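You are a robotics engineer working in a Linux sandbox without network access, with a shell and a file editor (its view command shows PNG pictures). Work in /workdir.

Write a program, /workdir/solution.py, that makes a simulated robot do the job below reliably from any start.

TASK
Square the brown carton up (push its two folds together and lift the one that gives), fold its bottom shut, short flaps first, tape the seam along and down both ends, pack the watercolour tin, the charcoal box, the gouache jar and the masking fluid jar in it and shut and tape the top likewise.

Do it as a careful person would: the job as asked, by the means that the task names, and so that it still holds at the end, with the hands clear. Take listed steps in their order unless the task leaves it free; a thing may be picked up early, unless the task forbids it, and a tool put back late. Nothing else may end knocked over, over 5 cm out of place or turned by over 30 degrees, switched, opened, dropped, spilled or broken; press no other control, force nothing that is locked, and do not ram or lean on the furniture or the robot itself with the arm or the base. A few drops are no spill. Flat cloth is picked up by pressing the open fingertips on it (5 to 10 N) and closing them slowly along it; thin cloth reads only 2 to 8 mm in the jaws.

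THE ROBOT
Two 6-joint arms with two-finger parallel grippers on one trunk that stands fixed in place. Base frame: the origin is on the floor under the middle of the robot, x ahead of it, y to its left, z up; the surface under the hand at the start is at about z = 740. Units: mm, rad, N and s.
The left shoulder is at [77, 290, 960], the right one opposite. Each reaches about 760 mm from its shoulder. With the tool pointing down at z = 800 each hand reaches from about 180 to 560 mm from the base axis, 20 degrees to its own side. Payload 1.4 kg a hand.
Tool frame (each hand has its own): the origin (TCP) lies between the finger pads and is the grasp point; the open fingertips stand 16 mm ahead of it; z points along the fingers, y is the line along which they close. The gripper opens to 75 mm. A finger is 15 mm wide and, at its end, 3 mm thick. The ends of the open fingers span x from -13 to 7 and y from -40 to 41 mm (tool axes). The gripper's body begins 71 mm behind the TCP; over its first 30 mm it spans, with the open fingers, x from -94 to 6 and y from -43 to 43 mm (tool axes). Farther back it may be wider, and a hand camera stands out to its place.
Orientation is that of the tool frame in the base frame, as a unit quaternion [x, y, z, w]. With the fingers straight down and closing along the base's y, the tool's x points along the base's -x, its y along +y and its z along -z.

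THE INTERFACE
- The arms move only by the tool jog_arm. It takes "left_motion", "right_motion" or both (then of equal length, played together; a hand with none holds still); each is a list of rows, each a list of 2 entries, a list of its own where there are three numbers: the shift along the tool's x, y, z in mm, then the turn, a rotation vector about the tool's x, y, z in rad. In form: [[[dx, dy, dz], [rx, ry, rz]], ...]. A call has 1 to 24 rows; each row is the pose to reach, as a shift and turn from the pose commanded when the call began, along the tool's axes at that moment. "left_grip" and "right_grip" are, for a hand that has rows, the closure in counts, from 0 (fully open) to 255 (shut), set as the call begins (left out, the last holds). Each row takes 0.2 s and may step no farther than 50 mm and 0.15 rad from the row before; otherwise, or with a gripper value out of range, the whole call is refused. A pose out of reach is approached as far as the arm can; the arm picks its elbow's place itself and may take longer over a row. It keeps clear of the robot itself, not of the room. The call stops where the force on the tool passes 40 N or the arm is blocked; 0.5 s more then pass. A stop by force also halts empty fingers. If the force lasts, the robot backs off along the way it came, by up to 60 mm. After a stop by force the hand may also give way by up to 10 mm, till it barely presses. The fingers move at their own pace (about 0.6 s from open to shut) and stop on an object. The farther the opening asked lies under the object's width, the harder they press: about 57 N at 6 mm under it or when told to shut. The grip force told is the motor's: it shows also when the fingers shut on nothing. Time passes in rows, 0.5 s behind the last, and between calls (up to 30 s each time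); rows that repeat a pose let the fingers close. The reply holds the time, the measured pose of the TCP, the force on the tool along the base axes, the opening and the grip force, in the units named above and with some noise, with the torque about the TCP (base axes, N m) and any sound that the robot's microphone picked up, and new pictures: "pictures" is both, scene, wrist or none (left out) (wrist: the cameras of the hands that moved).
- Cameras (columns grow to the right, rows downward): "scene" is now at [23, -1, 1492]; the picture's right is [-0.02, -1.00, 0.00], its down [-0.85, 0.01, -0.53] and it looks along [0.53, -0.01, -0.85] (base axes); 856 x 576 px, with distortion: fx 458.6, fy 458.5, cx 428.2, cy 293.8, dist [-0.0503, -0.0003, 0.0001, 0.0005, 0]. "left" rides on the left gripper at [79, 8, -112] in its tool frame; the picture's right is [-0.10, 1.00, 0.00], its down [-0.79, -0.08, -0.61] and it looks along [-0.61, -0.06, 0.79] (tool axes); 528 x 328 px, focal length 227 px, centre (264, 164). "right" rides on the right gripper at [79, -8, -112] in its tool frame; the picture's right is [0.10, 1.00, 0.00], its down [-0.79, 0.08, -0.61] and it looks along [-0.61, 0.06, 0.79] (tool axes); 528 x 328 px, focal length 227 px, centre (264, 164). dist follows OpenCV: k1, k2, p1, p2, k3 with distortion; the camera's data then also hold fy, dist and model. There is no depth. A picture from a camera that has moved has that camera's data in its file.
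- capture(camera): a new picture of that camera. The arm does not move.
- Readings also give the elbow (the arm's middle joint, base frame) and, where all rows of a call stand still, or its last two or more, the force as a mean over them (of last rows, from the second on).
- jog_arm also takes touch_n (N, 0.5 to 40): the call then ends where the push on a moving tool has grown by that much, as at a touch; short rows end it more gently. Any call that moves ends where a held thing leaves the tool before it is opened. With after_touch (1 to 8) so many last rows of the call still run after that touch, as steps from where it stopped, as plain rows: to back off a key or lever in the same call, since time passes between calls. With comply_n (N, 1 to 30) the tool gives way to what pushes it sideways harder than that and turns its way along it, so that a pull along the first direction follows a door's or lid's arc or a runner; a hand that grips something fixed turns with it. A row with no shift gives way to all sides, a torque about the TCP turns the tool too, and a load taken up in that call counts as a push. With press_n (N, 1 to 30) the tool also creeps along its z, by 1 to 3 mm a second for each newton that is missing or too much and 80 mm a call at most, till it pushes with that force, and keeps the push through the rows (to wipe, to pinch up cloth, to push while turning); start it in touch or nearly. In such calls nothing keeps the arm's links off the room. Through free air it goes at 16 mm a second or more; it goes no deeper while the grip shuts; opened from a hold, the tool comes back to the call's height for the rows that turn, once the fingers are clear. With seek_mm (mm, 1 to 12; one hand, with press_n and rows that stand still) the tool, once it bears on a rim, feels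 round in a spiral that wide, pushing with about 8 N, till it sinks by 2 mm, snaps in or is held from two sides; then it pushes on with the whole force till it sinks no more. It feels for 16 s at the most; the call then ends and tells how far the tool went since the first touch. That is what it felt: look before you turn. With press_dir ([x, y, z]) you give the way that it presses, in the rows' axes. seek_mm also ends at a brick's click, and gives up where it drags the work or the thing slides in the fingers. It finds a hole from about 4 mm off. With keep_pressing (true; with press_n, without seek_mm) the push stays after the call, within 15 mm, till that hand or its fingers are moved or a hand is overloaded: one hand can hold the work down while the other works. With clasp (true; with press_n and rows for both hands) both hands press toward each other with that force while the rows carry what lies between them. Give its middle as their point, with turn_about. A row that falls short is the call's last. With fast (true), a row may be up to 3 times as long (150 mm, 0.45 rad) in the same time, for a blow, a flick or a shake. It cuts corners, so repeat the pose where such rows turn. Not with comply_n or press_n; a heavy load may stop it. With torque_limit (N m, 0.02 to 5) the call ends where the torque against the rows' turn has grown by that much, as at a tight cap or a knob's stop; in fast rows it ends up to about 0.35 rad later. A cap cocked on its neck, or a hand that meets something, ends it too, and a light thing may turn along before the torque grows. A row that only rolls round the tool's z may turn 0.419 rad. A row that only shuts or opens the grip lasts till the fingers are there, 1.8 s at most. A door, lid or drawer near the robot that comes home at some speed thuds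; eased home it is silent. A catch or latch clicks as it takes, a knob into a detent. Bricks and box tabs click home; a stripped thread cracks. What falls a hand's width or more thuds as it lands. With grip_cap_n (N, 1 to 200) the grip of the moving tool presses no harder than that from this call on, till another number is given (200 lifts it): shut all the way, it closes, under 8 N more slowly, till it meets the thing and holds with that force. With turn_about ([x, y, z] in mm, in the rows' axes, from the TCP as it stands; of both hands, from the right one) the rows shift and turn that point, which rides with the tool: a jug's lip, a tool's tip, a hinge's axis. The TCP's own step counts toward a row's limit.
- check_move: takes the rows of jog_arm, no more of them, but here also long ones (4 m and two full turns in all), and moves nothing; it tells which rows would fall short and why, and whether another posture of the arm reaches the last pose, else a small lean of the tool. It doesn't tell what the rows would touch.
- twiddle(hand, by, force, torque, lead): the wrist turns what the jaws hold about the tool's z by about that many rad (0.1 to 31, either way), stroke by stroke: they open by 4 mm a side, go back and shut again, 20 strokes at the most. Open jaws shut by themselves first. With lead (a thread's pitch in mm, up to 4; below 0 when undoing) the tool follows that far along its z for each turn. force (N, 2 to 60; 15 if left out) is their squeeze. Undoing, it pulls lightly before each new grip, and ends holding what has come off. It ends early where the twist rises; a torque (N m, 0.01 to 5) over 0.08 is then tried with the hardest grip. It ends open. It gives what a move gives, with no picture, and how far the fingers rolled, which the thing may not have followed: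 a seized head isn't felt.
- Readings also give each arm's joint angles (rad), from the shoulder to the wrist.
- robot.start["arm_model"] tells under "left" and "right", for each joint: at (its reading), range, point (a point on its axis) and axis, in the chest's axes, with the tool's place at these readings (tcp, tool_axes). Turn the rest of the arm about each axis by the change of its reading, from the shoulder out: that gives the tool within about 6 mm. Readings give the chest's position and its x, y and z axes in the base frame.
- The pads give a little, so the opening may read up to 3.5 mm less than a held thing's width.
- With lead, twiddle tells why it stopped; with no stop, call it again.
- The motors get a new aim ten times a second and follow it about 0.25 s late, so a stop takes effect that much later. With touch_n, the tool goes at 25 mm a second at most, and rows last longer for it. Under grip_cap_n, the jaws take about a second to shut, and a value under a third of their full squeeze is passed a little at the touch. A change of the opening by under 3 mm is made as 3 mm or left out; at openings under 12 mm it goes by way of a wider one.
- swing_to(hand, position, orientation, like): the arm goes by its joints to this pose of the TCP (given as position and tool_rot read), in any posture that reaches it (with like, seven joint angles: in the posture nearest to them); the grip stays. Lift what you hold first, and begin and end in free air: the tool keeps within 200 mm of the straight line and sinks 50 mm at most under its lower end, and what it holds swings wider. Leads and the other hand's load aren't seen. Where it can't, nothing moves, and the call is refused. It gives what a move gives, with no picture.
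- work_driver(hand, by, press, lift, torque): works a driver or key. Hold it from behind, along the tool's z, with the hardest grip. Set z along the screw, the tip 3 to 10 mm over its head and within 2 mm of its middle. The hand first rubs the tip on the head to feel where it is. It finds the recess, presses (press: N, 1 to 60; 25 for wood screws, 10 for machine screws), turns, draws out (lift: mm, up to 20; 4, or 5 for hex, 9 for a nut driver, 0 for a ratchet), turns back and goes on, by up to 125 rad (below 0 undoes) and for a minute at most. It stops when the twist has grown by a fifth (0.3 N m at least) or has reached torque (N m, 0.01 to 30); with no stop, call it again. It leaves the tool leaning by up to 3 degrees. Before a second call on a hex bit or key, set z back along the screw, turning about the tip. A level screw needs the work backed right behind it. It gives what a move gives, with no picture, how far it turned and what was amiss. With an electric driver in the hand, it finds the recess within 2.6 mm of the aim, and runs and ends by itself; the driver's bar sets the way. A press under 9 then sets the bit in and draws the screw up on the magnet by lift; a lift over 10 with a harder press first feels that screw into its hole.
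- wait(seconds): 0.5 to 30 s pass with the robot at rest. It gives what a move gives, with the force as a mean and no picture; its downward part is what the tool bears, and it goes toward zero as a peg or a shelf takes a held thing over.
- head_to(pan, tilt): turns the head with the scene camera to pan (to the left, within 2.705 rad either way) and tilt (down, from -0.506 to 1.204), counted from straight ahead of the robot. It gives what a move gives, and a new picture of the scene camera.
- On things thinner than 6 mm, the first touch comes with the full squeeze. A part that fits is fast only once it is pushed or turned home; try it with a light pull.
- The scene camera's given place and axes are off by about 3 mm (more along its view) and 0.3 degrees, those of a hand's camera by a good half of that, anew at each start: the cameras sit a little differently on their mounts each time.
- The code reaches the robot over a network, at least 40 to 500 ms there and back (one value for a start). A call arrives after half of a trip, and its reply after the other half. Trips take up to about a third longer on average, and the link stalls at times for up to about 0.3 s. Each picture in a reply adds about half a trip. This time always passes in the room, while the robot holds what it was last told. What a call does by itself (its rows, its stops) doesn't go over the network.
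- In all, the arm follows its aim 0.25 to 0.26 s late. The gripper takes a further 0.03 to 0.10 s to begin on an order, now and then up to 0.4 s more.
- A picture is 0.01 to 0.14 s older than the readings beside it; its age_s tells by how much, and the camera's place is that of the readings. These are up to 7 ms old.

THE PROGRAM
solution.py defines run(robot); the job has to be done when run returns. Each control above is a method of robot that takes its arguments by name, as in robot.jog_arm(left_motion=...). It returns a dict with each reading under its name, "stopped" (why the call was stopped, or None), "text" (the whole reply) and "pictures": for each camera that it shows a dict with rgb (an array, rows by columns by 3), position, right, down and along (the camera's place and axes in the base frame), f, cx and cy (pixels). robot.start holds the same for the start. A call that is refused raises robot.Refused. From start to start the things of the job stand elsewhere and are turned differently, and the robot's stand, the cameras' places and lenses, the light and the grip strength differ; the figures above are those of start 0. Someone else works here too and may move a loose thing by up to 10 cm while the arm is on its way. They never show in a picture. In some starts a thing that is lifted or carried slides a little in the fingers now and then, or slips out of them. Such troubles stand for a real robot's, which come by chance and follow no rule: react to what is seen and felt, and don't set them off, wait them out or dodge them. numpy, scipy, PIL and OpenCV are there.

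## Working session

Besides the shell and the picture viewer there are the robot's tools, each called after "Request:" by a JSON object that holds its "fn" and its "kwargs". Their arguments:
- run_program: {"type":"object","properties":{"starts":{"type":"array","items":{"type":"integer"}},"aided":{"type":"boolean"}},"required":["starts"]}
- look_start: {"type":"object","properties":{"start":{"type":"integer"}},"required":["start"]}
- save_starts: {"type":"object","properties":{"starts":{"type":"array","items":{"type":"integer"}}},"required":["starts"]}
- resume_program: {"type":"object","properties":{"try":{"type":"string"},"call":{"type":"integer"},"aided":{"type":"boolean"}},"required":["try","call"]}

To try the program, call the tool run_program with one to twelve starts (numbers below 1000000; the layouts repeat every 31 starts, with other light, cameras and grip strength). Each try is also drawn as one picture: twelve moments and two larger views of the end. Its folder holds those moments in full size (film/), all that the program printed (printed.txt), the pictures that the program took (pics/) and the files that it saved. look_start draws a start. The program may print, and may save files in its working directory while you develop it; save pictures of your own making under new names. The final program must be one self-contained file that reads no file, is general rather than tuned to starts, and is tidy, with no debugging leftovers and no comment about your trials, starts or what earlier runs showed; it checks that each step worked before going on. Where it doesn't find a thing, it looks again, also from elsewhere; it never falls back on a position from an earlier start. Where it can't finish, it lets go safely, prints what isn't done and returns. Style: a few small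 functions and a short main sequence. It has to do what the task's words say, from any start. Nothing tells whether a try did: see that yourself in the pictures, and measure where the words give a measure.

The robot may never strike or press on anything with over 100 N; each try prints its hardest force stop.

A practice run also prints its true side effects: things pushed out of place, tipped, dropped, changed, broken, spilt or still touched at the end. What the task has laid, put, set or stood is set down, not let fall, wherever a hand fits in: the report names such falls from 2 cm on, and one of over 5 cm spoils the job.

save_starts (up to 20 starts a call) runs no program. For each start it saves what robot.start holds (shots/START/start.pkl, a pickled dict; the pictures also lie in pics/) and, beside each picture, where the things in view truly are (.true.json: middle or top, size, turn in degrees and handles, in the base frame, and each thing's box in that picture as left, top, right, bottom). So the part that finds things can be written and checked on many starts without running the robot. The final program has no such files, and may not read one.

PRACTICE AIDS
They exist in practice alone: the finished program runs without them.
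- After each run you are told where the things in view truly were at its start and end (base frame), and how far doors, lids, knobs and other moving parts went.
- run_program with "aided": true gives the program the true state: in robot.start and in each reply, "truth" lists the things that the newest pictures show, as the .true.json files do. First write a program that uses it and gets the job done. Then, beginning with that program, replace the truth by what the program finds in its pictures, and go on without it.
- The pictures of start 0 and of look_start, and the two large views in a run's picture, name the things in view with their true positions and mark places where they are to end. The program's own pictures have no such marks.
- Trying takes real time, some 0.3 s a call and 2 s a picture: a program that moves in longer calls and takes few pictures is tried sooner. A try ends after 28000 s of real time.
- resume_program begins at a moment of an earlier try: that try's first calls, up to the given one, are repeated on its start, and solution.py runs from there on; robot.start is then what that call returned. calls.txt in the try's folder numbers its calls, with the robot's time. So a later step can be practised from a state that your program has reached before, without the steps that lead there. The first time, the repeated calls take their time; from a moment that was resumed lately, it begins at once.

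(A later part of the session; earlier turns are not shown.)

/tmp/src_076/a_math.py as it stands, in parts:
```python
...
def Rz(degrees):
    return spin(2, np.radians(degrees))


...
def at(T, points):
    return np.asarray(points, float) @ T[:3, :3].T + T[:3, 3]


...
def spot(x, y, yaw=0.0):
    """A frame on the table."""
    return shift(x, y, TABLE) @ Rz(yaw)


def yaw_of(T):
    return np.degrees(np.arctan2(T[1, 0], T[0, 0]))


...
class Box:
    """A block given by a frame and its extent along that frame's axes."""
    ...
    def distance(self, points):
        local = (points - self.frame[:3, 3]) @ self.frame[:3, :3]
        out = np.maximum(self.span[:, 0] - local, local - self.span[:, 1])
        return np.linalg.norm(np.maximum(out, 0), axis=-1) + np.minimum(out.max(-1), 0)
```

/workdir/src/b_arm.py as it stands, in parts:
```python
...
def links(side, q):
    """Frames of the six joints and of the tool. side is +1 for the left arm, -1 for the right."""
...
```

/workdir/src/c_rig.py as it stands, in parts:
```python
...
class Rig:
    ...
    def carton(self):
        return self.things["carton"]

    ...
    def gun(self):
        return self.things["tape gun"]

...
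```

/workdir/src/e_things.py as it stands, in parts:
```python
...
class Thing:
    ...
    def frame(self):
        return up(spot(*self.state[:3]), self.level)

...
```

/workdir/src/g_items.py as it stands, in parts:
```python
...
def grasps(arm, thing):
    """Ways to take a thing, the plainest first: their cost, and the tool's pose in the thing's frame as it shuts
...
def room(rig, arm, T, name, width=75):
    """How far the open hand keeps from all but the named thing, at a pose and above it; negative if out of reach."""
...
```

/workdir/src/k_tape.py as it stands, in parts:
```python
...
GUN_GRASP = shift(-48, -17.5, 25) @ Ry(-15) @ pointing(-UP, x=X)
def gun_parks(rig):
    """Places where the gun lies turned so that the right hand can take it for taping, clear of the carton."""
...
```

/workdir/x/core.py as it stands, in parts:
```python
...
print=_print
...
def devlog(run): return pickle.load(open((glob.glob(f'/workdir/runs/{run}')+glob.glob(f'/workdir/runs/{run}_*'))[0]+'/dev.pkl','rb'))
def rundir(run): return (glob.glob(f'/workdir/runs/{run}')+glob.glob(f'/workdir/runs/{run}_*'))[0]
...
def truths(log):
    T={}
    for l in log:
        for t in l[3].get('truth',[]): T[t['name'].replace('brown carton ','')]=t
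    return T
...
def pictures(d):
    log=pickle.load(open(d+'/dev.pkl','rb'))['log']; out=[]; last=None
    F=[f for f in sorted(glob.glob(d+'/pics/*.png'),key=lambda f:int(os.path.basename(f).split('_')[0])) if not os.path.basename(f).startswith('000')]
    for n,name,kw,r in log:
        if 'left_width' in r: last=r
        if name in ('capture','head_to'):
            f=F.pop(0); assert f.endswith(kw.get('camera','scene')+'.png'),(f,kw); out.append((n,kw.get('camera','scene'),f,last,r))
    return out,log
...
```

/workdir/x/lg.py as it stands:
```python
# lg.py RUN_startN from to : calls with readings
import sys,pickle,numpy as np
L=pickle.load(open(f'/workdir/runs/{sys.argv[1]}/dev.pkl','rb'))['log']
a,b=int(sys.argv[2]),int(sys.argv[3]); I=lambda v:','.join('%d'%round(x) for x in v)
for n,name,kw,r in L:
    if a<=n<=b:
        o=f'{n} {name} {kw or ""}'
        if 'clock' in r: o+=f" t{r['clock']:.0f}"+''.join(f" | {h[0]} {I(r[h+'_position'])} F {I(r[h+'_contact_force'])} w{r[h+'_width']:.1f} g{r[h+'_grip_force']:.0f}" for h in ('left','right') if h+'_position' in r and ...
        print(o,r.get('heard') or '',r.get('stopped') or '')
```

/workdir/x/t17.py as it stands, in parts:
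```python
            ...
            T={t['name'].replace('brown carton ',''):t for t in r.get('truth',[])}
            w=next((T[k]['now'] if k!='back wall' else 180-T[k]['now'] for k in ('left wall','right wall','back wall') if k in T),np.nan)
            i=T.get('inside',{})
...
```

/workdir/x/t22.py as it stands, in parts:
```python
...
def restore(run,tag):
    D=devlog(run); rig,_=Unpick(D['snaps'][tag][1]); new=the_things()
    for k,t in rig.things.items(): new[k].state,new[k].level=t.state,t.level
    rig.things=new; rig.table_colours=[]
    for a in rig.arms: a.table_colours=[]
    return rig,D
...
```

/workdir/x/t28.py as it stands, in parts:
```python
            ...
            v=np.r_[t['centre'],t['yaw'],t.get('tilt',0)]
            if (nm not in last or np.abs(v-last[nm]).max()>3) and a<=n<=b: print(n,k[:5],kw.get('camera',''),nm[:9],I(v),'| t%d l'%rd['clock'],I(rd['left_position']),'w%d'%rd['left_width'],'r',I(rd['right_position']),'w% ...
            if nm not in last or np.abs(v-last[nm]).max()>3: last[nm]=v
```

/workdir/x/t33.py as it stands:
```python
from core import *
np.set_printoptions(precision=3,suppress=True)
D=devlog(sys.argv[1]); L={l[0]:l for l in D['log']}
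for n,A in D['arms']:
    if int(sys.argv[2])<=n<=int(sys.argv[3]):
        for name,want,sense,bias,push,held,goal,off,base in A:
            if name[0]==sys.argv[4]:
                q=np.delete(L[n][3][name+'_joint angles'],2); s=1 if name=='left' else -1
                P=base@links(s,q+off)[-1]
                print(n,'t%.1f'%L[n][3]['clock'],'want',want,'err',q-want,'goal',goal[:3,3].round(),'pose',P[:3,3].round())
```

View /workdir/runs/083_start215/film.png

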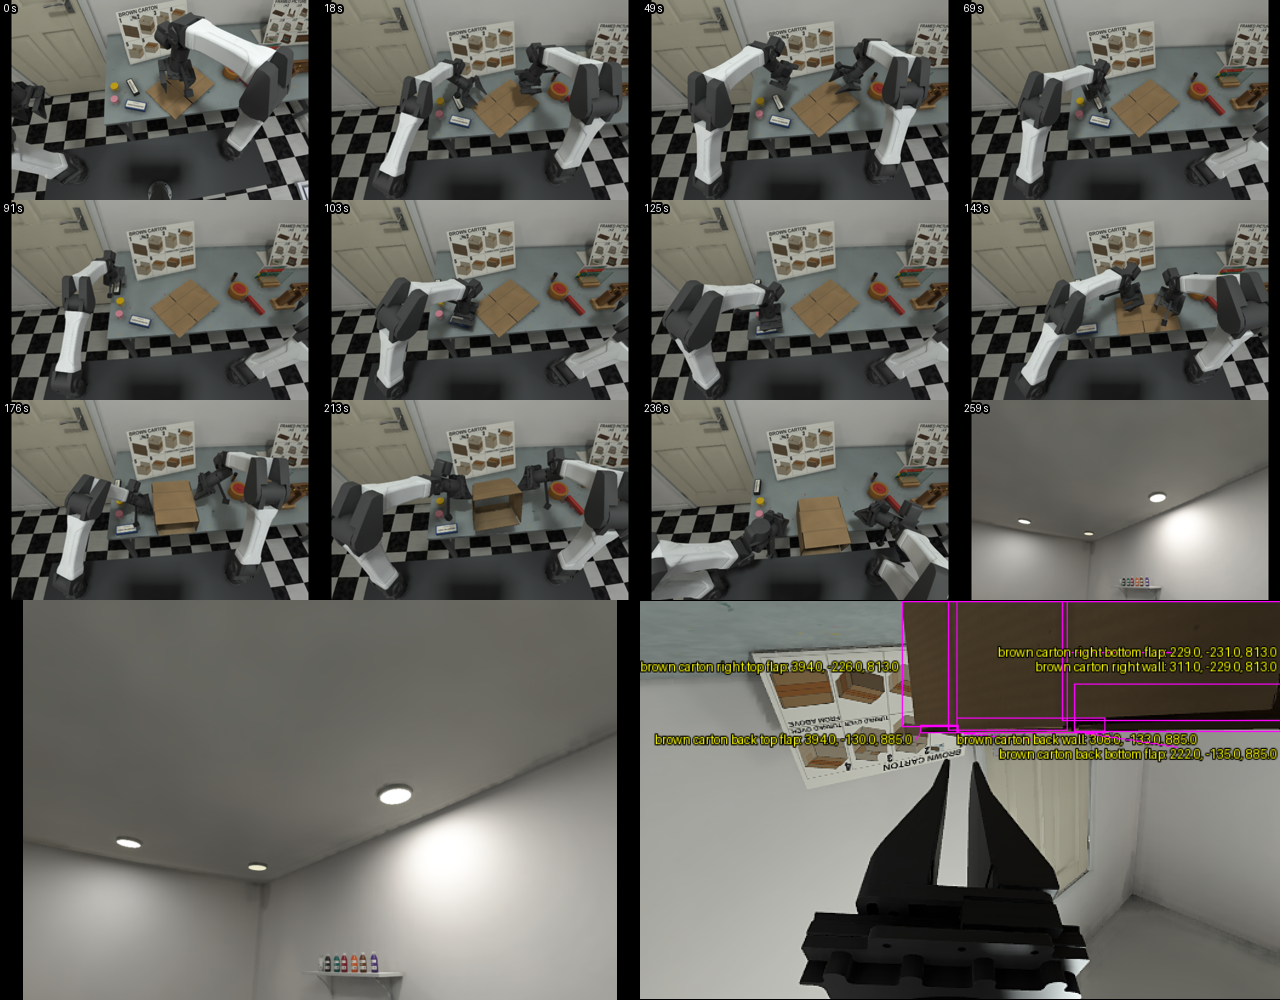

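```bash
cd /workdir/x; python3 - <<'EOF'
from core import *
I=lambda v:','.join('%d'%round(x) for x in v)
for run,a,b in (('083_start215',108,128),('083_start186',0,0)):
    D=devlog(run); 
    if not a: a=D['snaps']['2'][0]+4; b=a+22
    print(run)
    for n,k,kw,r in D['log'][a:b]:
        T={t['name'].replace('brown carton ',''):t for t in r.get('truth',[])}
        c=T.get('brown carton'); i=T.get('inside')
        print(n,k[:4],*( [I(r['left_position']),I(r['right_position'])] if 'left_position' in r else []),'|',c and (I(c['centre']),c['yaw'],c.get('tilt')),i and (I(i['top']),i['yaw'],i.get('tilt')),T.get('left wall',{}).get('now'),r.get('heard') or '')
EOF
grep -E "carry|STEP [2] " ../runs/083_start186/log.txt | head -10 | cut -c1-170
```

```text
083_start215
109 capt | ('418,-90,742', -89.0, 0) None 85.6 
110 capt | ('418,-90,742', -89.0, 0) None 85.6 
111 jog_ 406,36,854 417,-228,841 | ('418,-90,742', -89.0, 0) None 85.6 
112 jog_ 408,32,866 423,-226,853 | ('418,-90,742', -89.0, 0) None 85.6 
113 jog_ 408,21,864 423,-215,850 | ('420,-88,742', -89.0, 0) None 85.9 
114 jog_ 406,18,866 422,-212,851 | ('420,-88,742', -89.0, 0) None 86.2 
115 jog_ 404,17,877 424,-211,867 | ('419,-94,754', -88.0, 2) None 87.7 
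116 jog_ 409,12,903 433,-215,905 | ('407,-99,787', -86.0, 11) ('374,-94,865', -86.0, None) 83.8 
117 jog_ 408,10,912 430,-216,922 | ('378,-99,807', -86.0, 24) ('365,-90,890', -86.0, None) 81.0 
118 jog_ 418,6,923 434,-220,934 | ('365,-105,829', -87.0, 35) ('369,-95,913', -87.0, None) 82.9 
119 jog_ 427,2,921 436,-224,933 | ('353,-112,842', -89.0, 47) ('374,-103,923', -89.0, None) 86.5 
120 jog_ 441,-4,915 442,-231,919 | ('353,-118,842', -92.0, 53) ('384,-115,921', -92.0, None) 91.2 
121 jog_ 450,-11,903 449,-238,901 | ('354,-123,839', -92.0, 60) ('394,-125,914', -92.0, None) 92.2 
122 jog_ 449,-14,890 444,-242,875 | ('355,-124,840', -92.0, 61) ('396,-125,914', -92.0, None) 89.9 
123 jog_ 438,13,861 442,-268,865 | ('301,-122,744', -90.0, 12) ('243,-122,804', -90.0, None) 86.4 
124 jog_ 434,26,928 438,-278,923 | ('308,-121,742', -88.0, 0) ('263,-123,813', -88.0, None) 85.3 
125 jog_ 220,582,1003 221,-583,1004 | ('308,-121,742', -88.0, 0) ('263,-123,813', -88.0, None) None 
126 capt | ('308,-121,742', -88.0, 0) None None 
127 jog_ 292,29,920 309,-285,913 | ('308,-121,742', -88.0, 0) None 85.3 
128 capt | ('308,-121,742', -88.0, 0) None 85.3 
083_start186
132 capt | None None 84.9 
133 capt | None None 84.9 
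134 jog_ 421,83,834 390,-185,839 | None None 84.9 
135 jog_ 414,82,835 400,-183,854 | None None 84.9 
136 jog_ 416,69,837 399,-171,848 | None None 85.6 
137 jog_ 415,66,838 399,-167,850 | None None 87.5 
138 jog_ 414,66,851 402,-168,869 | None None 86.7 
139 jog_ 420,58,885 414,-176,905 | None ('365,-52,872', -90.0, None) 84.9 
140 jog_ 423,52,903 417,-182,916 | None ('364,-59,896', -90.0, None) 86.3 
141 jog_ 428,46,915 422,-189,924 | None ('367,-68,917', -91.0, None) 87.8 
142 jog_ 433,39,916 426,-195,922 | None ('372,-78,926', -92.0, None) 89.8 
143 jog_ 439,34,904 432,-200,912 | None ('381,-84,926', -92.0, None) 90.5 
144 jog_ 448,26,891 439,-207,894 | None ('393,-93,919', -92.0, None) 91.9 
145 jog_ 445,26,864 435,-207,866 | None ('402,-94,906', -93.0, None) 92.0 
146 jog_ 440,51,855 441,-234,864 | None ('401,-93,906', -91.0, None) 91.0 
147 jog_ 437,68,913 434,-247,923 | None ('401,-93,906', -91.0, None) 91.0 
148 jog_ 221,582,1005 220,-581,1004 | None ('401,-93,906', -91.0, None) None 
149 capt | ('330,-91,861', -91.0, 90) ('401,-93,906', -91.0, None) None 
150 capt | ('330,-91,861', -91.0, 90) ('401,-93,906', -91.0, None) None 
151 capt | ('330,-91,861', -91.0, 90) ('401,-93,906', -91.0, None) None 
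152 jog_ 390,67,991 378,-246,995 | ('330,-91,861', -91.0, 90) ('401,-93,906', -91.0, None) 91.0 
153 capt | ('330,-91,861', -91.0, 90) ('401,-93,906', -91.0, None) 91.0 
STEP 2 tip_over 1
  carry 0 #138 | l p 413,64,865 off -4,-2,1 deg 0,0,-1 F 0,10,-4 w 12 | r p 405,-169,875 off 6,2,10 deg 1,-2,1 F -1,-8,-3 w 11
  carry 0 #139 | l p 419,56,898 off -1,-3,3 deg -1,-1,-1 F 0,8,-2 w 12 | r p 418,-178,910 off 12,1,14 deg 0,-5,-1 F 0,-8,-1 w 11
  carry 0 #140 | l p 423,50,915 off -2,-3,-2 deg 0,0,-1 F -3,10,0 w 12 | r p 423,-184,920 off 9,1,3 deg 0,-2,0 F -2,-7,0 w 11
  carry 0 #141 | l p 429,44,926 off -1,-2,-2 deg 0,0,0 F -2,9,-1 w 12 | r p 429,-191,928 off 7,0,0 deg 0,-2,0 F -2,-8,0 w 11
  carry 0 #142 | l p 435,36,926 off 0,-3,-2 deg 0,-1,0 F -3,9,-1 w 12 | r p 433,-198,925 off 4,1,-3 deg 0,-1,0 F -2,-8,-1 w 11
  carry 0 #143 | l p 441,31,912 off 1,-2,-4 deg 0,-1,0 F -3,10,-1 w 12 | r p 440,-204,913 off 2,2,-3 deg 0,0,0 F -3,-8,-1 w 11
  carry 0 #144 | l p 449,24,896 off 3,-2,2 deg 0,-1,0 F -4,10,0 w 12 | r p 447,-210,895 off 1,3,0 deg 0,0,0 F -3,-8,0 w 11
  carry 0 #145 | l p 447,24,870 off 1,-2,7 deg -1,0,0 F 0,10,1 w 12 | r p 443,-211,865 off -3,2,3 deg 1,1,0 F 0,-9,2 w 11
  carry 0 #217 | l p 394,13,885 off -6,-6,1 deg -1,0,-2 F 0,6,-2 w 12 | r p 428,-219,889 off 9,-1,6 deg -1,-2,-1 F 0,-6,1 w 12
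```

```bash
cd /workdir/x; python3 - <<'EOF'
from core import *
np.set_printoptions(precision=2)
for run,a,b in (('083_start215',131,141),):
    D=devlog(run); A=dict(D['arms'])
    for n,k,kw,r in D['log'][a:b]:
        if k!='jog_arm': continue
        print(n,{x:v for x,v in r.items() if 'reach' in x or 'short' in x},'L',np.delete(r['left_joint angles'],2),'R',np.delete(r['right_joint angles'],2))
        for e in A.get(n,[]): print('      want',e[0],e[1], 'wrist',links(1 if e[0]=='left' else -1,e[1])[4][:3,3].round(), 'J4',links(1 if e[0]=='left' else -1,e[1])[3][:3,3].round())
D=devlog('083_start203'); A=dict(D['arms'])
for n,k,kw,r in D['log']:
    if any('reach' in x for x in r): 
        print(n,{x:v for x,v in r.items() if 'reach' in x or 'short' in x},r['left_position'],'L',np.delete(r['left_joint angles'],2))
        for e in A.get(n,[]): print('      want',e[0],e[1],e[6][:3,3])
EOF
```

```text
132 {} L [ 0.99 -0.18  2.81 -0.72  1.94  0.41] R [-0.47 -0.54  2.86 -0.04  0.6  -0.4 ]
      want left [ 1.   -0.16  2.8  -0.73  1.96  0.42] wrist [ 179.  117. 1011.] J4 [ 141.  176. 1035.]
      want right [-0.47 -0.53  2.87 -0.05  0.59 -0.39] wrist [ 203. -373. 1013.] J4 [ 153. -348. 1061.]
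133 {'left hand out of reach, approached as far as the arm can': "row 1 (row 1: the arm would meet the robot's body; short by 30.0 mm and 0.07 rad)"} L [ 0.99 -0.18  2.81 -0.74  1.94  0.41] R [-0.46 -0.39  2.91 -0.16  0.56 -0.41]
      want left [ 0.94  0.33  2.84 -1.34  1.74  0.38] wrist [196. 115. 943.] J4 [154. 172. 963.]
      want right [-0.41  0.01  2.95 -0.61  0.48 -0.43] wrist [ 223. -372.  942.] J4 [ 175. -350.  994.]
134 {} L [ 0.99 -0.18  2.81 -0.75  1.94  0.41] R [-0.46 -0.39  2.92 -0.19  0.56 -0.41]
      want left [ 0.99 -0.18  2.81 -0.74  1.94  0.41] wrist [ 178.  120. 1012.] J4 [ 140.  179. 1035.]
      want right [-0.46 -0.39  2.91 -0.16  0.56 -0.41] wrist [ 206. -373.  986.] J4 [ 159. -349. 1039.]
135 {} L [ 1.1  -0.63  2.82 -0.31  2.04  0.46] R [-0.46 -0.39  2.92 -0.19  0.56 -0.41]
      want left [ 1.09 -0.61  2.81 -0.29  2.04  0.46] wrist [ 139.  147. 1058.] J4 [ 107.  209. 1082.]
137 {'right hand out of reach, approached as far as the arm can': "row 2 (row 2: the arm would meet the robot's body; short by 9.0 mm and 0.0 rad)"} L [ 1.1  -0.63  2.81 -0.29  2.04  0.46] R [-0.55 -0.45  2.89 -0.01  0.48 -0.56]
      want right [-0.76 -0.54  2.6   0.81  0.4  -0.97] wrist [ 168. -402. 1054.] J4 [ 153. -388. 1125.]
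138 {} L [ 1.1  -0.63  2.81 -0.29  2.04  0.46] R [-0.55 -0.45  2.88  0.    0.47 -0.57]
      want left [ 1.1  -0.63  2.81 -0.29  2.04  0.46] wrist [ 138.  148. 1059.] J4 [ 106.  211. 1082.]
      want right [-0.55 -0.45  2.89 -0.01  0.48 -0.55] wrist [ 195. -383.  994.] J4 [ 153. -357. 1050.]
139 {} L [ 1.27 -0.94  2.7   0.15  2.2   0.54] R [-0.55 -0.45  2.88  0.    0.47 -0.57]
      want left [ 1.27 -0.92  2.69  0.16  2.2   0.54] wrist [  99.  175. 1104.] J4 [  78.  241. 1130.]
141 {'right hand out of reach, approached as far as the arm can': "row 1 (row 1: the arm would meet the robot's body; short by 14.0 mm and 0.035 rad)"} L [ 1.27 -0.94  2.7   0.15  2.2   0.54] R [-0.56 -0.46  2.88  0.02  0.46 -0.58]
      want right [-0.86 -0.45  2.56  1.01  0.35 -1.29] wrist [ 157. -412. 1051.] J4 [ 155. -410. 1125.]
84 {'left hand out of reach, approached as far as the arm can': "row 1 (row 1: the arm can't take that pose from this posture; short by 0.0 mm and 0.052 rad)"} [654.1, 160.1, 807.2] L [0.3  1.13 0.86 0.57 2.   0.74]
      want left [0.3  1.17 0.89 0.58 1.99 0.75] [630.  172.  766.5]
```

```bash
cd /workdir; grep -vE "judge" runs/083_start203/log.txt | awk '/STEP 1 /{p=1} /STEP 2 /{p=0} p' | grep -v "square " | cut -c1-150 | head -70; cd x; python3 - <<'EOF'
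from core import *
I=lambda v:','.join('%d'%round(x) for x in v)
D=devlog('083_start203'); last=None
for n,k,kw,r in D['log'][:D['snaps']['2'][0]]:
    for t in r.get('truth',[]):
        if 'gouache' in t['name']:
            s=(I(t['centre']),t.get('tilt'))
            if s!=last: print(n,s,'left',I(r.get('left_position',[0])),r.get('left_width'))
            last=s
EOF
```

```text
STEP 1 square_up
   last look #36 masking fluid jar 0.92 2 0.00
   put look #47 masking fluid jar 0.94 9 0.00
   last look #56 watercolour tin 0.94 2 0.01
   put look #67 watercolour tin 0.94 5 0.01
   last look #75 gouache jar 0.93 0 0.00
Trouble: a move ended early: left hand out of reach, approached as far as the arm can.
  MOVED ('gouache jar', (np.float64(21.017304039262868), np.float64(0.0)))
   last look #134 gouache jar 0.00 0 0.00
Trouble: the gouache jar isn't in the fingers.
  MOVED ('gouache jar', (np.float64(34.13528645879424), np.float64(0.0)))
  MOVED ('gouache jar', (np.float64(14.551475541960622), np.float64(0.0)))
   last look #179 gouache jar 0.00 0 0.00
   put look #190 gouache jar 0.00 0 0.00
Trouble: no hand can move the gouache jar.
   last look #209 gouache jar 0.00 0 0.00
Trouble: the gouache jar isn't in the fingers.
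Trouble: the gouache jar isn't in the fingers.
   last look #229 gouache jar 0.00 0 0.00
Trouble: the gouache jar isn't in the fingers.
   last look #255 gouache jar 0.00 0 0.00
   put look #266 gouache jar 0.00 0 0.00
Trouble: no hand can move the gouache jar.
   last look #286 gouache jar 0.00 0 0.00
   put look #297 gouache jar 0.00 0 0.00
Trouble: no hand can move the gouache jar.
   last look #342 gouache jar 0.00 0 0.00
Trouble: the gouache jar isn't in the fingers.
Trouble: the gouache jar isn't in the fingers.
  MOVED ('gouache jar', (np.float64(21.96278720891695), np.float64(0.0)))
Trouble: the gouache jar can't be found.
   stance ('gouache jar', 0, 0, array([448.8,  96.5,  90. ]))
   stance ('gouache jar', -1, np.float64(0.7857142857142857), array([457.9, 125.4,  75.4]))
   stance ('gouache jar', 0, 0, array([457.9, 125.4,  75.4]))
   stance ('gouache jar', -1, np.float64(0.7678571428571429), array([458.8, 128.9,  82. ]))
   last look #411 gouache jar 1.00 0 0.01
   put look #423 gouache jar 0.79 1 0.01
  carton [398.9 -48.    1.2  85.7   0.    0.    0.    0.    0. ]
  true #461 lw:86 [361.0, -44.0, 813.0] -89.0 tilt 0
SNAP 2 461 t=1043
1 ('551,-5,761', 0) left 220,582,1006 75.0
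77 ('553,-4,761', 0) left 554,-20,788 43.7
78 ('543,3,784', 1) left 546,-11,812 43.7
79 ('599,113,818', 6) left 610,109,842 43.7
80 ('617,161,785', 2) left 626,162,809 43.7
81 ('630,159,796', 3) left 638,160,821 43.7
82 ('643,159,782', 6) left 651,161,806 43.7
83 ('644,159,781', 8) left 653,161,805 43.7
84 ('676,186,762', 89) left 654,160,807 74.4
135 ('678,184,762', 89) left 658,158,782 74.7
136 ('709,170,762', 89) left 662,157,785 0.0
176 ('708,170,762', 89) left 691,152,813 74.7
180 ('695,159,762', 89) left 693,149,774 74.7
181 ('691,150,762', 89) left 698,147,781 43.7
182 ('689,151,802', 89) left 686,154,813 43.7
183 ('471,138,791', 88) left 465,135,809 43.7
184 ('473,138,794', 89) left 469,138,814 43.7
185 ('481,131,762', 90) left 475,129,780 43.7
186 ('484,130,762', 90) left 478,128,780 43.7
187 ('484,130,762', 89) left 478,128,780 74.7
210 ('481,128,762', 89) left 475,127,775 74.7
211 ('475,128,762', 89) left 475,127,774 58.6
230 ('471,127,762', 89) left 464,126,772 74.7
231 ('466,127,762', 89) left 465,127,772 58.6
257 ('461,132,762', 89) left 454,123,772 42.8
258 ('461,133,799', 89) left 454,124,812 42.8
259 ('484,140,801', 89) left 478,131,812 42.8
260 ('483,138,801', 89) left 476,126,812 42.8
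261 ('482,138,762', 89) left 475,126,772 42.8
287 ('479,136,762', 89) left 472,138,773 74.7
288 ('474,130,762', 89) left 472,138,772 48.7
289 ('475,130,798', 89) left 473,138,810 48.7
290 ('483,126,802', 89) left 480,131,813 48.7
291 ('481,124,801', 89) left 478,129,811 48.7
292 ('482,123,763', 89) left 480,129,773 48.7
293 ('483,123,762', 89) left 480,129,772 48.7
344 ('469,128,762', 89) left 478,87,775 0.0
414 ('470,127,799', 89) left 469,120,812 43.1
415 ('305,54,795', 91) left 301,41,808 43.1
416 ('282,67,796', 89) left 277,53,809 43.1
417 ('286,62,799', 90) left 281,49,810 43.1
418 ('286,63,762', 89) left 281,49,773 43.1
456 ('286,67,762', 89) left 404,35,754 0.0
457 ('286,68,762', 89) left 402,147,925 0.0
458 ('288,95,762', 89) left 401,147,926 0.0
```

```bash
cd /workdir/x; python3 lg.py 083_start203 78 92 l | cut -c1-200; python3 t33.py 083_start203 79 85 l | cut -c1-200; cat t30.py; python3 - <<'EOF'
from core import *
P,log=pictures(rundir('083_start203')); print([(p[0],p[1]) for p in P if 60<p[0]<140])
EOF
```

```text
78 jog_arm  t150 | l 546,-11,812 F 3,-2,-1 w43.7 g21  
79 jog_arm  t156 | l 610,109,842 F -5,2,-1 w43.7 g21  
80 jog_arm  t160 | l 626,162,809 F -2,1,0 w43.7 g21  
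81 jog_arm  t161 | l 638,160,821 F -4,1,-1 w43.7 g21  
82 jog_arm  t162 | l 651,161,806 F -5,2,5 w43.7 g20  
83 jog_arm  t164 | l 653,161,805 F -2,1,5 w43.7 g21  
84 jog_arm {'left_grip': 0, 'grip_cap_n': 200} t166 | l 654,160,807 F 0,-1,0 w74.4 g0  
85 jog_arm  t168 | l 654,160,807 F 0,0,1 w74.4 g0  
86 jog_arm  t169 | l 654,160,807 F 0,0,0 w74.4 g0  
87 swing_to {'hand': 'right', 'position': [216.64341294656774, -582.2044006115053, 1055.8655119674097], 'orientation': [0.4973990385441927, 0.8606392736101106, -0.05544641589853081, 0.0939144937652380
88 jog_arm  t174 | l 616,151,914 F -3,2,-1 w74.4 g0  
89 swing_to {'hand': 'left', 'position': [625.2140724179302, 145.6196926634115, 953.107292002194], 'orientation': [-0.26833418294297307, 0.900993841846187, 0.04531459339007141, 0.337866024994328], 'li
90 jog_arm  t180 | l 218,578,1004 F 1,1,0 w74.4 g0  
91 capture {'camera': 'scene'}  
92 jog_arm {'left_grip': 0, 'grip_cap_n': 200, 'right_grip': 0} t190 | l 614,149,844 F -2,1,2 w74.4 g0  
79 t156.5 want [0.31  1.088 0.9   0.661 1.998 0.766] err [ 0.058 -0.074  0.018  0.021 -0.195 -0.326] goal [623. 168. 804.] pose [602. 119. 832.]
80 t159.5 want [0.31  1.088 0.9   0.661 1.998 0.766] err [-0.001 -0.008  0.027 -0.003 -0.007 -0.003] goal [623. 168. 804.] pose [618. 169. 800.]
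81 t160.7 want [0.31  1.088 0.9   0.661 1.998 0.766] err [-0.003 -0.004 -0.012 -0.01   0.002  0.   ] goal [623. 168. 804.] pose [630. 168. 811.]
82 t162.5 want [0.299 1.168 0.89  0.587 1.994 0.755] err [ 0.001 -0.035 -0.023 -0.006  0.008 -0.001] goal [630. 172. 768.] pose [644. 169. 796.]
83 t163.9 want [0.299 1.17  0.891 0.583 1.994 0.755] err [ 0.001 -0.034 -0.022 -0.014  0.008 -0.01 ] goal [630. 172. 766.] pose [645. 169. 794.]
84 t165.9 want [0.299 1.17  0.891 0.583 1.994 0.755] err [ 0.001 -0.036 -0.027 -0.014  0.01  -0.01 ] goal [630. 172. 766.] pose [647. 169. 797.]
85 t167.5 want [0.3   1.134 0.864 0.569 2.004 0.745] err [ 0.  0.  0. -0.  0. -0.] goal [647. 169. 797.] pose [647. 169. 797.]
# t30.py RUN n... : pictures by call number
from core import *
P,log=pictures(rundir(sys.argv[1])); ims=[]
for k in map(int,sys.argv[2:]):
    n,c,f,last,r=next(p for p in P if p[0]>=k); im=loadpic(f)['rgb']; print(n,c)
    ims.append(im[60:460,220:856] if c=='scene' else im)
sheet(ims,3,scale=.85)
[(66, 'left'), (67, 'scene'), (68, 'scene'), (70, 'left'), (71, 'scene'), (74, 'left'), (75, 'scene'), (91, 'scene'), (93, 'left'), (94, 'scene'), (95, 'scene'), (97, 'scene'), (99, 'left'), (102, 'left'), (106, 'right'), (109, 'right'), (112, 'left'), (113, 'scene'), (114, 'scene'), (116, 'scene'), (118, 'left'), (121, 'left'), (125, 'right'), (128, 'right'), (133, 'left'), (134, 'scene')]
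```

```bash
cd /workdir/x; rm -f a.png; python3 t30.py 083_start203 68 91 133 209 229 286; python3 - <<'EOF'
from core import *
D=devlog('083_start203')
for n in (75,83,91):
    print(n,[(t['name'][:5],t['centre'],t['yaw']) for t in D['log'][n-1][3]['truth'] if any(w in t['name'] for w in ('tin','jar','charc'))])
EOF
```

```text
68 scene
91 scene
133 left
209 scene
229 scene
286 scene
75 [('water', [604.0, 95.0, 751.0], -53.0), ('charc', [338.0, 126.0, 753.0], -88.0), ('gouac', [551.0, -5.0, 761.0], -170.0), ('maski', [572.0, 161.0, 761.0], -117.0)]
83 [('water', [604.0, 95.0, 751.0], -53.0), ('charc', [338.0, 126.0, 753.0], -88.0), ('gouac', [644.0, 159.0, 781.0], -80.0), ('maski', [572.0, 161.0, 761.0], -117.0)]
91 [('water', [598.0, 93.0, 751.0], -51.0), ('charc', [338.0, 126.0, 753.0], -88.0), ('gouac', [676.0, 186.0, 762.0], -45.0), ('maski', [572.0, 161.0, 761.0], -117.0)]
```

View /workdir/x/a.png

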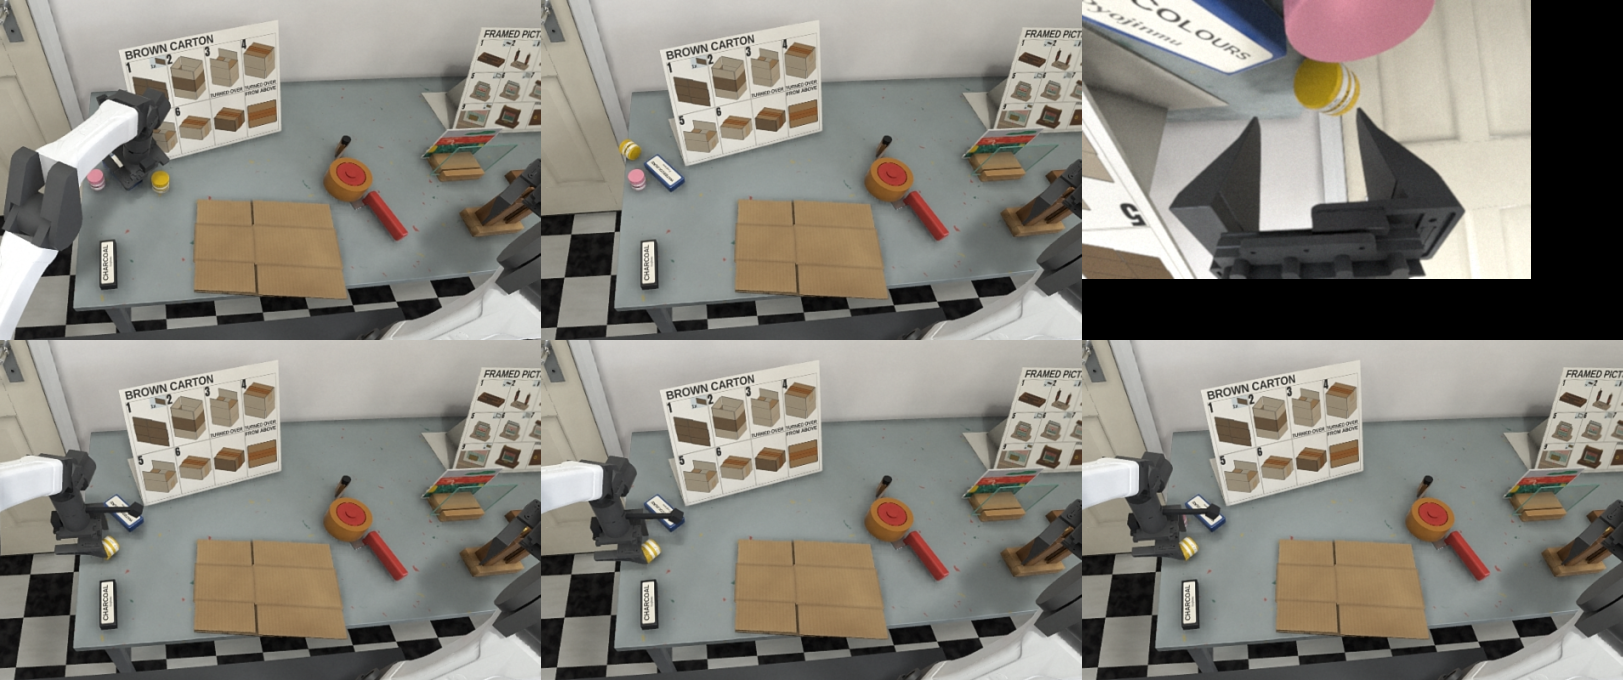

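```bash
cd /workdir; for d in runs/07[678]_start* runs/083_start*; do awk -v d=$d '/STEP 1 /{p=1} /^  carton \[/&&p{print $2,$3; exit}' $d/log.txt; done | tr -d '[' | awk '{print $1}' | sort -n | head -8 | xargs; grep -h "put look" runs/078_start*/log.txt runs/083_start*/log.txt | grep -v gun | awk '{k=$4; n[k]++; if ($(NF-2)<0.3) z[k]++} END{for(k in n) print k,n[k],z[k]}'; cd x; cat > t42.py <<'EOF'
from t22 import *
rig,D=restore('083_start213','5')
rig.carton.state[2]=53
print(rig.gun.state,rig.front,rig.work[:2,3],rig.fixed[-1].span[:2], rig.back)
P=gun_parks(rig); print([(round(c,1),*p[:2,3],round(yaw_of(p))) for c,p in P])
for a in rig.arms[1:]: print(a.name, [(round(c,2), round(room(rig,a,rig.gun.frame@s,'tape gun'))) for c,s,h in grasps(a,rig.gun)])
boxes = rig.boxes(but=["tape gun"])[1:] + [Box(rig.work @ Rz(55), (-160, 0), (-235, -100), (0, 200))]
balls=np.array(rig.gun.bulk)
for yaw in (30,40,50,60,70):
  print('yaw',yaw)
  for x in range(390,571,30):
    print(x,' '.join('%4d/%3d'%(min((b.distance(at(spot(x,y,yaw), balls[:, :3])) - balls[:, 3]).min() for b in boxes), room(rig, rig.right, spot(x,y,yaw) @ GUN_GRASP, "tape gun")) for y in range(-510,-350,20)))
EOF
python3 t42.py; cat dry2.py
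```

```text
389.7 398.9 402.1 403. 404.4 404.6 404.8 405.2
gouache 28 7
charcoal 28 
masking 25 2
watercolour 52 
[ 524.1 -415.1   10.1] 298.0 [410. -40.] [[  383.   1200. ]
 [-1500.   -593.1]] 649.3385449282705
[]
right [(0.0, 82), (0.3, 79), (0.3, 85), (0.38, -99), (0.6, 76), (0.6, 83), (0.68, -99), (0.85, 73), (0.9, 79), (1.05, 71), (1.15, 77), (1.2, 69), (1.3, 67), (1.35, 75), (1.4, 66), (1.5, 68), (1.5, 73), (1.6, 72), (1.7, 72), (1.8, 71)]
yaw 30
390   32/ -1   48/  3   66/ 14   84/ 13   64/ 21   44/ 34   24/ 52    4/-99
420   18/-28   38/-16   58/-18   71/-14   54/  1   38/ 22   21/-99    5/-99
450   18/-47   26/-49   38/-44   53/-22   39/-99   21/-99    4/-99  -11/-99
480   -8/-52    3/-51   22/-41   41/-99   35/-99   15/-99   -4/-99  -24/-99
510  -19/-64    0/-51   20/-99   40/-99   42/-99   24/-99    9/-99   -4/-99
540  -19/-64    0/-99   20/-99   40/-99   59/-99   40/-99   22/-99    6/-99
570  -19/-99    0/-99   20/-99   40/-99   55/-99   38/-99   24/-99   13/-99
yaw 40
390   22/-16   38/-13   56/ -1   61/ -3   41/ -1   22/ 11    2/ 28  -17/ 49
420   11/-40   31/-32   40/-34   50/-36   48/-20   30/  1   14/ 24    1/ 46
450    5/-56    5/-55   14/-55   30/-40   39/-18   22/  4    6/ 26  -10/ 49
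480  -24/-66  -16/-57    3/-54   23/-37   30/-15   10/  6   -9/ 29  -27/ 51
510  -36/-77  -16/-57    3/-53   23/-35   34/-13   15/  8    0/ 31  -13/-99
540  -36/-77  -16/-57    3/-53   23/-33   43/-11   34/ 10   20/-99    3/-99
570  -36/-77  -16/-57    3/-52   23/-31   40/ -9   27/-99   17/-99   13/-99
yaw 50
390   12/-32   29/-24   47/-20   41/-22   21/-24    2/-11  -16/  8  -33/ 30
420    6/-50   16/-51   17/-53   26/-55   25/-35    7/-12   -7/  9  -18/ 32
450  -13/-59  -13/-59   -8/-58    9/-54   29/-32   25/-10    9/ 12   -6/ 34
480  -43/-81  -31/-66  -11/-57    8/-52   28/-30    9/ -8   -7/ 14  -24/ 36
510  -51/-81  -31/-66  -11/-56    8/-50   27/-28    8/ -5   -9/ 16  -23/ 38
540  -51/-81  -31/-66  -11/-56    8/-48   28/-26   24/ -4   12/ 18    0/ 40
570  -51/-99  -31/-99  -11/-55    8/-46   28/-24   26/ -2   22/ 19   18/ 42
yaw 60
390    4/-44   23/-40   25/-42   26/-44    8/-46   -7/-25  -24/ -3  -40/ 18
420   -4/-62   -4/-62   -4/-61    3/-61    3/-45  -15/-23  -29/  0  -40/ 21
450  -34/-84  -34/-71  -22/-61   -2/-60   17/-42    6/-20   -4/  1  -16/ 23
480  -62/-85  -42/-71  -22/-60   -2/-59   17/-40   13/-18   -2/  3  -19/ 25
510  -62/-99  -42/-71  -22/-59   -2/-59   17/-38    5/-16  -14/  5  -33/ 27
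540  -62/-99  -42/-99  -22/-59   -2/-58   17/-36   16/-14    2/  7   -9/ 29
570  -62/-99  -42/-99  -22/-99   -2/-99   17/-35   34/-13   27/  8   15/ 31
yaw 70
390    0/-63    3/-64    3/-65    5/-64    5/-53  -11/-31  -27/ -9  -43/ 13
420  -26/-78  -26/-71  -26/-64   -9/-63  -11/-51  -28/-29  -44/ -6  -61/ 15
450  -56/-85  -49/-71  -29/-63   -9/-63   -3/-48  -15/-26  -27/ -4  -38/ 17
480  -69/-99  -49/-71  -29/-63   -9/-62   10/-46    8/-24   -2/ -2  -20/ 19
510  -69/-99  -49/-99  -29/-99   -9/-61   10/-45    6/-23  -12/ -1  -29/ 21
540  -69/-99  -49/-99  -29/-99   -9/-99   10/-99   10/-21   -5/  0  -17/ 22
570  -69/-99  -49/-99  -29/-99   -9/-99   10/-99   29/-99   18/-99    6/ 24
# kinematic dry run of the whole job on true layouts, with collision warnings: dry2.py n [n...]
import core,sys,time
from core import *
core.DRY=True; P=core._print
def fakeshove(rig,name,*a):
    shove(rig,name,*a); t=rig.things[name]; sh=at(inv(t.frame),(60,300,0)); side=np.sign(sh[1]); end=-np.sign(sh[0])
    t.expect(t.frame@shift(-end*34)@Rz(-35*side*end)@shift(end*34)); P('shove',name)
def go(n):
    rig=fake(n); st=rig.robot.start; clock=[0]; warn={}; now=['']
    class R:
        start=st; Refused=ZeroDivisionError
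        def __getattr__(s,k):
            def f(**kw):
                clock[0]+=0.2*max([len(v) for k,v in kw.items() if 'motion' in k]+[0])+.7
                for a in rig.arms:
                    if a.name+'_grip' in kw:
                        a.width=75*(1-kw[a.name+'_grip']/255); fr=sys._getframe(); names=[]
                        while fr: names.append(fr.f_code.co_name); fr=fr.f_back
                        if 'pick' in names: a.width=min((t for k,t in rig.things.items() if k!='carton'),key=lambda t:np.hypot(*(t.state[:2]-a.goal[:2,3]))).width-1
                        elif {'lead_by_flap','true_up'}&set(names) and a.width<1: a.width=3
                    a.q=a.want
                return dict(stopped=None,heard='rip, rip, rip')
            return f
    rig.robot=R(); rig.look=lambda arm=None:None
    def sight(rig,name,*a,**k): rig.known.add(name); return 1
    def judge(rig,*shapes):
        fr=sys._getframe(1); k=fr.f_code.co_name; i=0
        if k in('square_up','tip_over'): i=(fr.f_locals['_']>0)==(k=='square_up')
        rig.stand_aside(); rig.carton.state=np.r_[rig.carton.state[:3],shapes[int(i)]]; return int(i)
    core.judge=judge; core.shove=fakeshove; core.tape_shows=lambda *a:1; core.sight=sight; core.feel_table=lambda rig,poses: rig.move(poses); core.print=lambda *a,**k:None
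    old=core.Arm.aim
    def aim(a,T):
        r=old(a,T); fr=sys._getframe(); names=[]
        while fr: names.append(fr.f_code.co_name); fr=fr.f_back
        where=next(k for k in names if k not in ('aim','move','relax','grip','follow','<dictcomp>','<listcomp>','roll','shear','stand_aside','first_end','seam','last_end','cover'))
        def note(k,v,lim):
            key=now[0],where,a.name[0],k
            if v<lim and v<warn.get(key,(99,))[0]: warn[key]=(round(float(v),2 if k=='slack' else None),[int(x) for x in T[:3,3]])
        note('slack',a.slack(T),0.03)
        if where!='travel':
            c,rad=a.balls(a.want); c,rad=c[3:],rad[3:]
            for k,b in zip(('trunk','pole','shL','shR','leaflet','kit'),rig.fixed[1:]): note(k,(b.distance(c)-rad).min(),5)
            for k in rig.known-{'carton'}:
                if where not in('pick','put') and not rig.things[k].level: note(k[:5],min((b.distance(c)-rad).min() for b in rig.things[k].boxes()),0)
        return r
    core.Arm.aim=aim; t0=time.time()
    try:
        for i,(_,step,*args) in enumerate(STEPS):
            now[0]=i
            if i: step(rig,*args)
    except Trouble as e: warn['FAIL',now[0]]=str(e),[f.name for f in traceback.extract_tb(e.__traceback__)[1:]]
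    core.Arm.aim=old
    P(n,'t=%d cpu %d'%(clock[0],time.time()-t0),'; '.join(' '.join(map(str,k))+' '+str(v) for k,v in warn.items()),flush=True)
for n in sys.argv[1:]: go(int(n))
```

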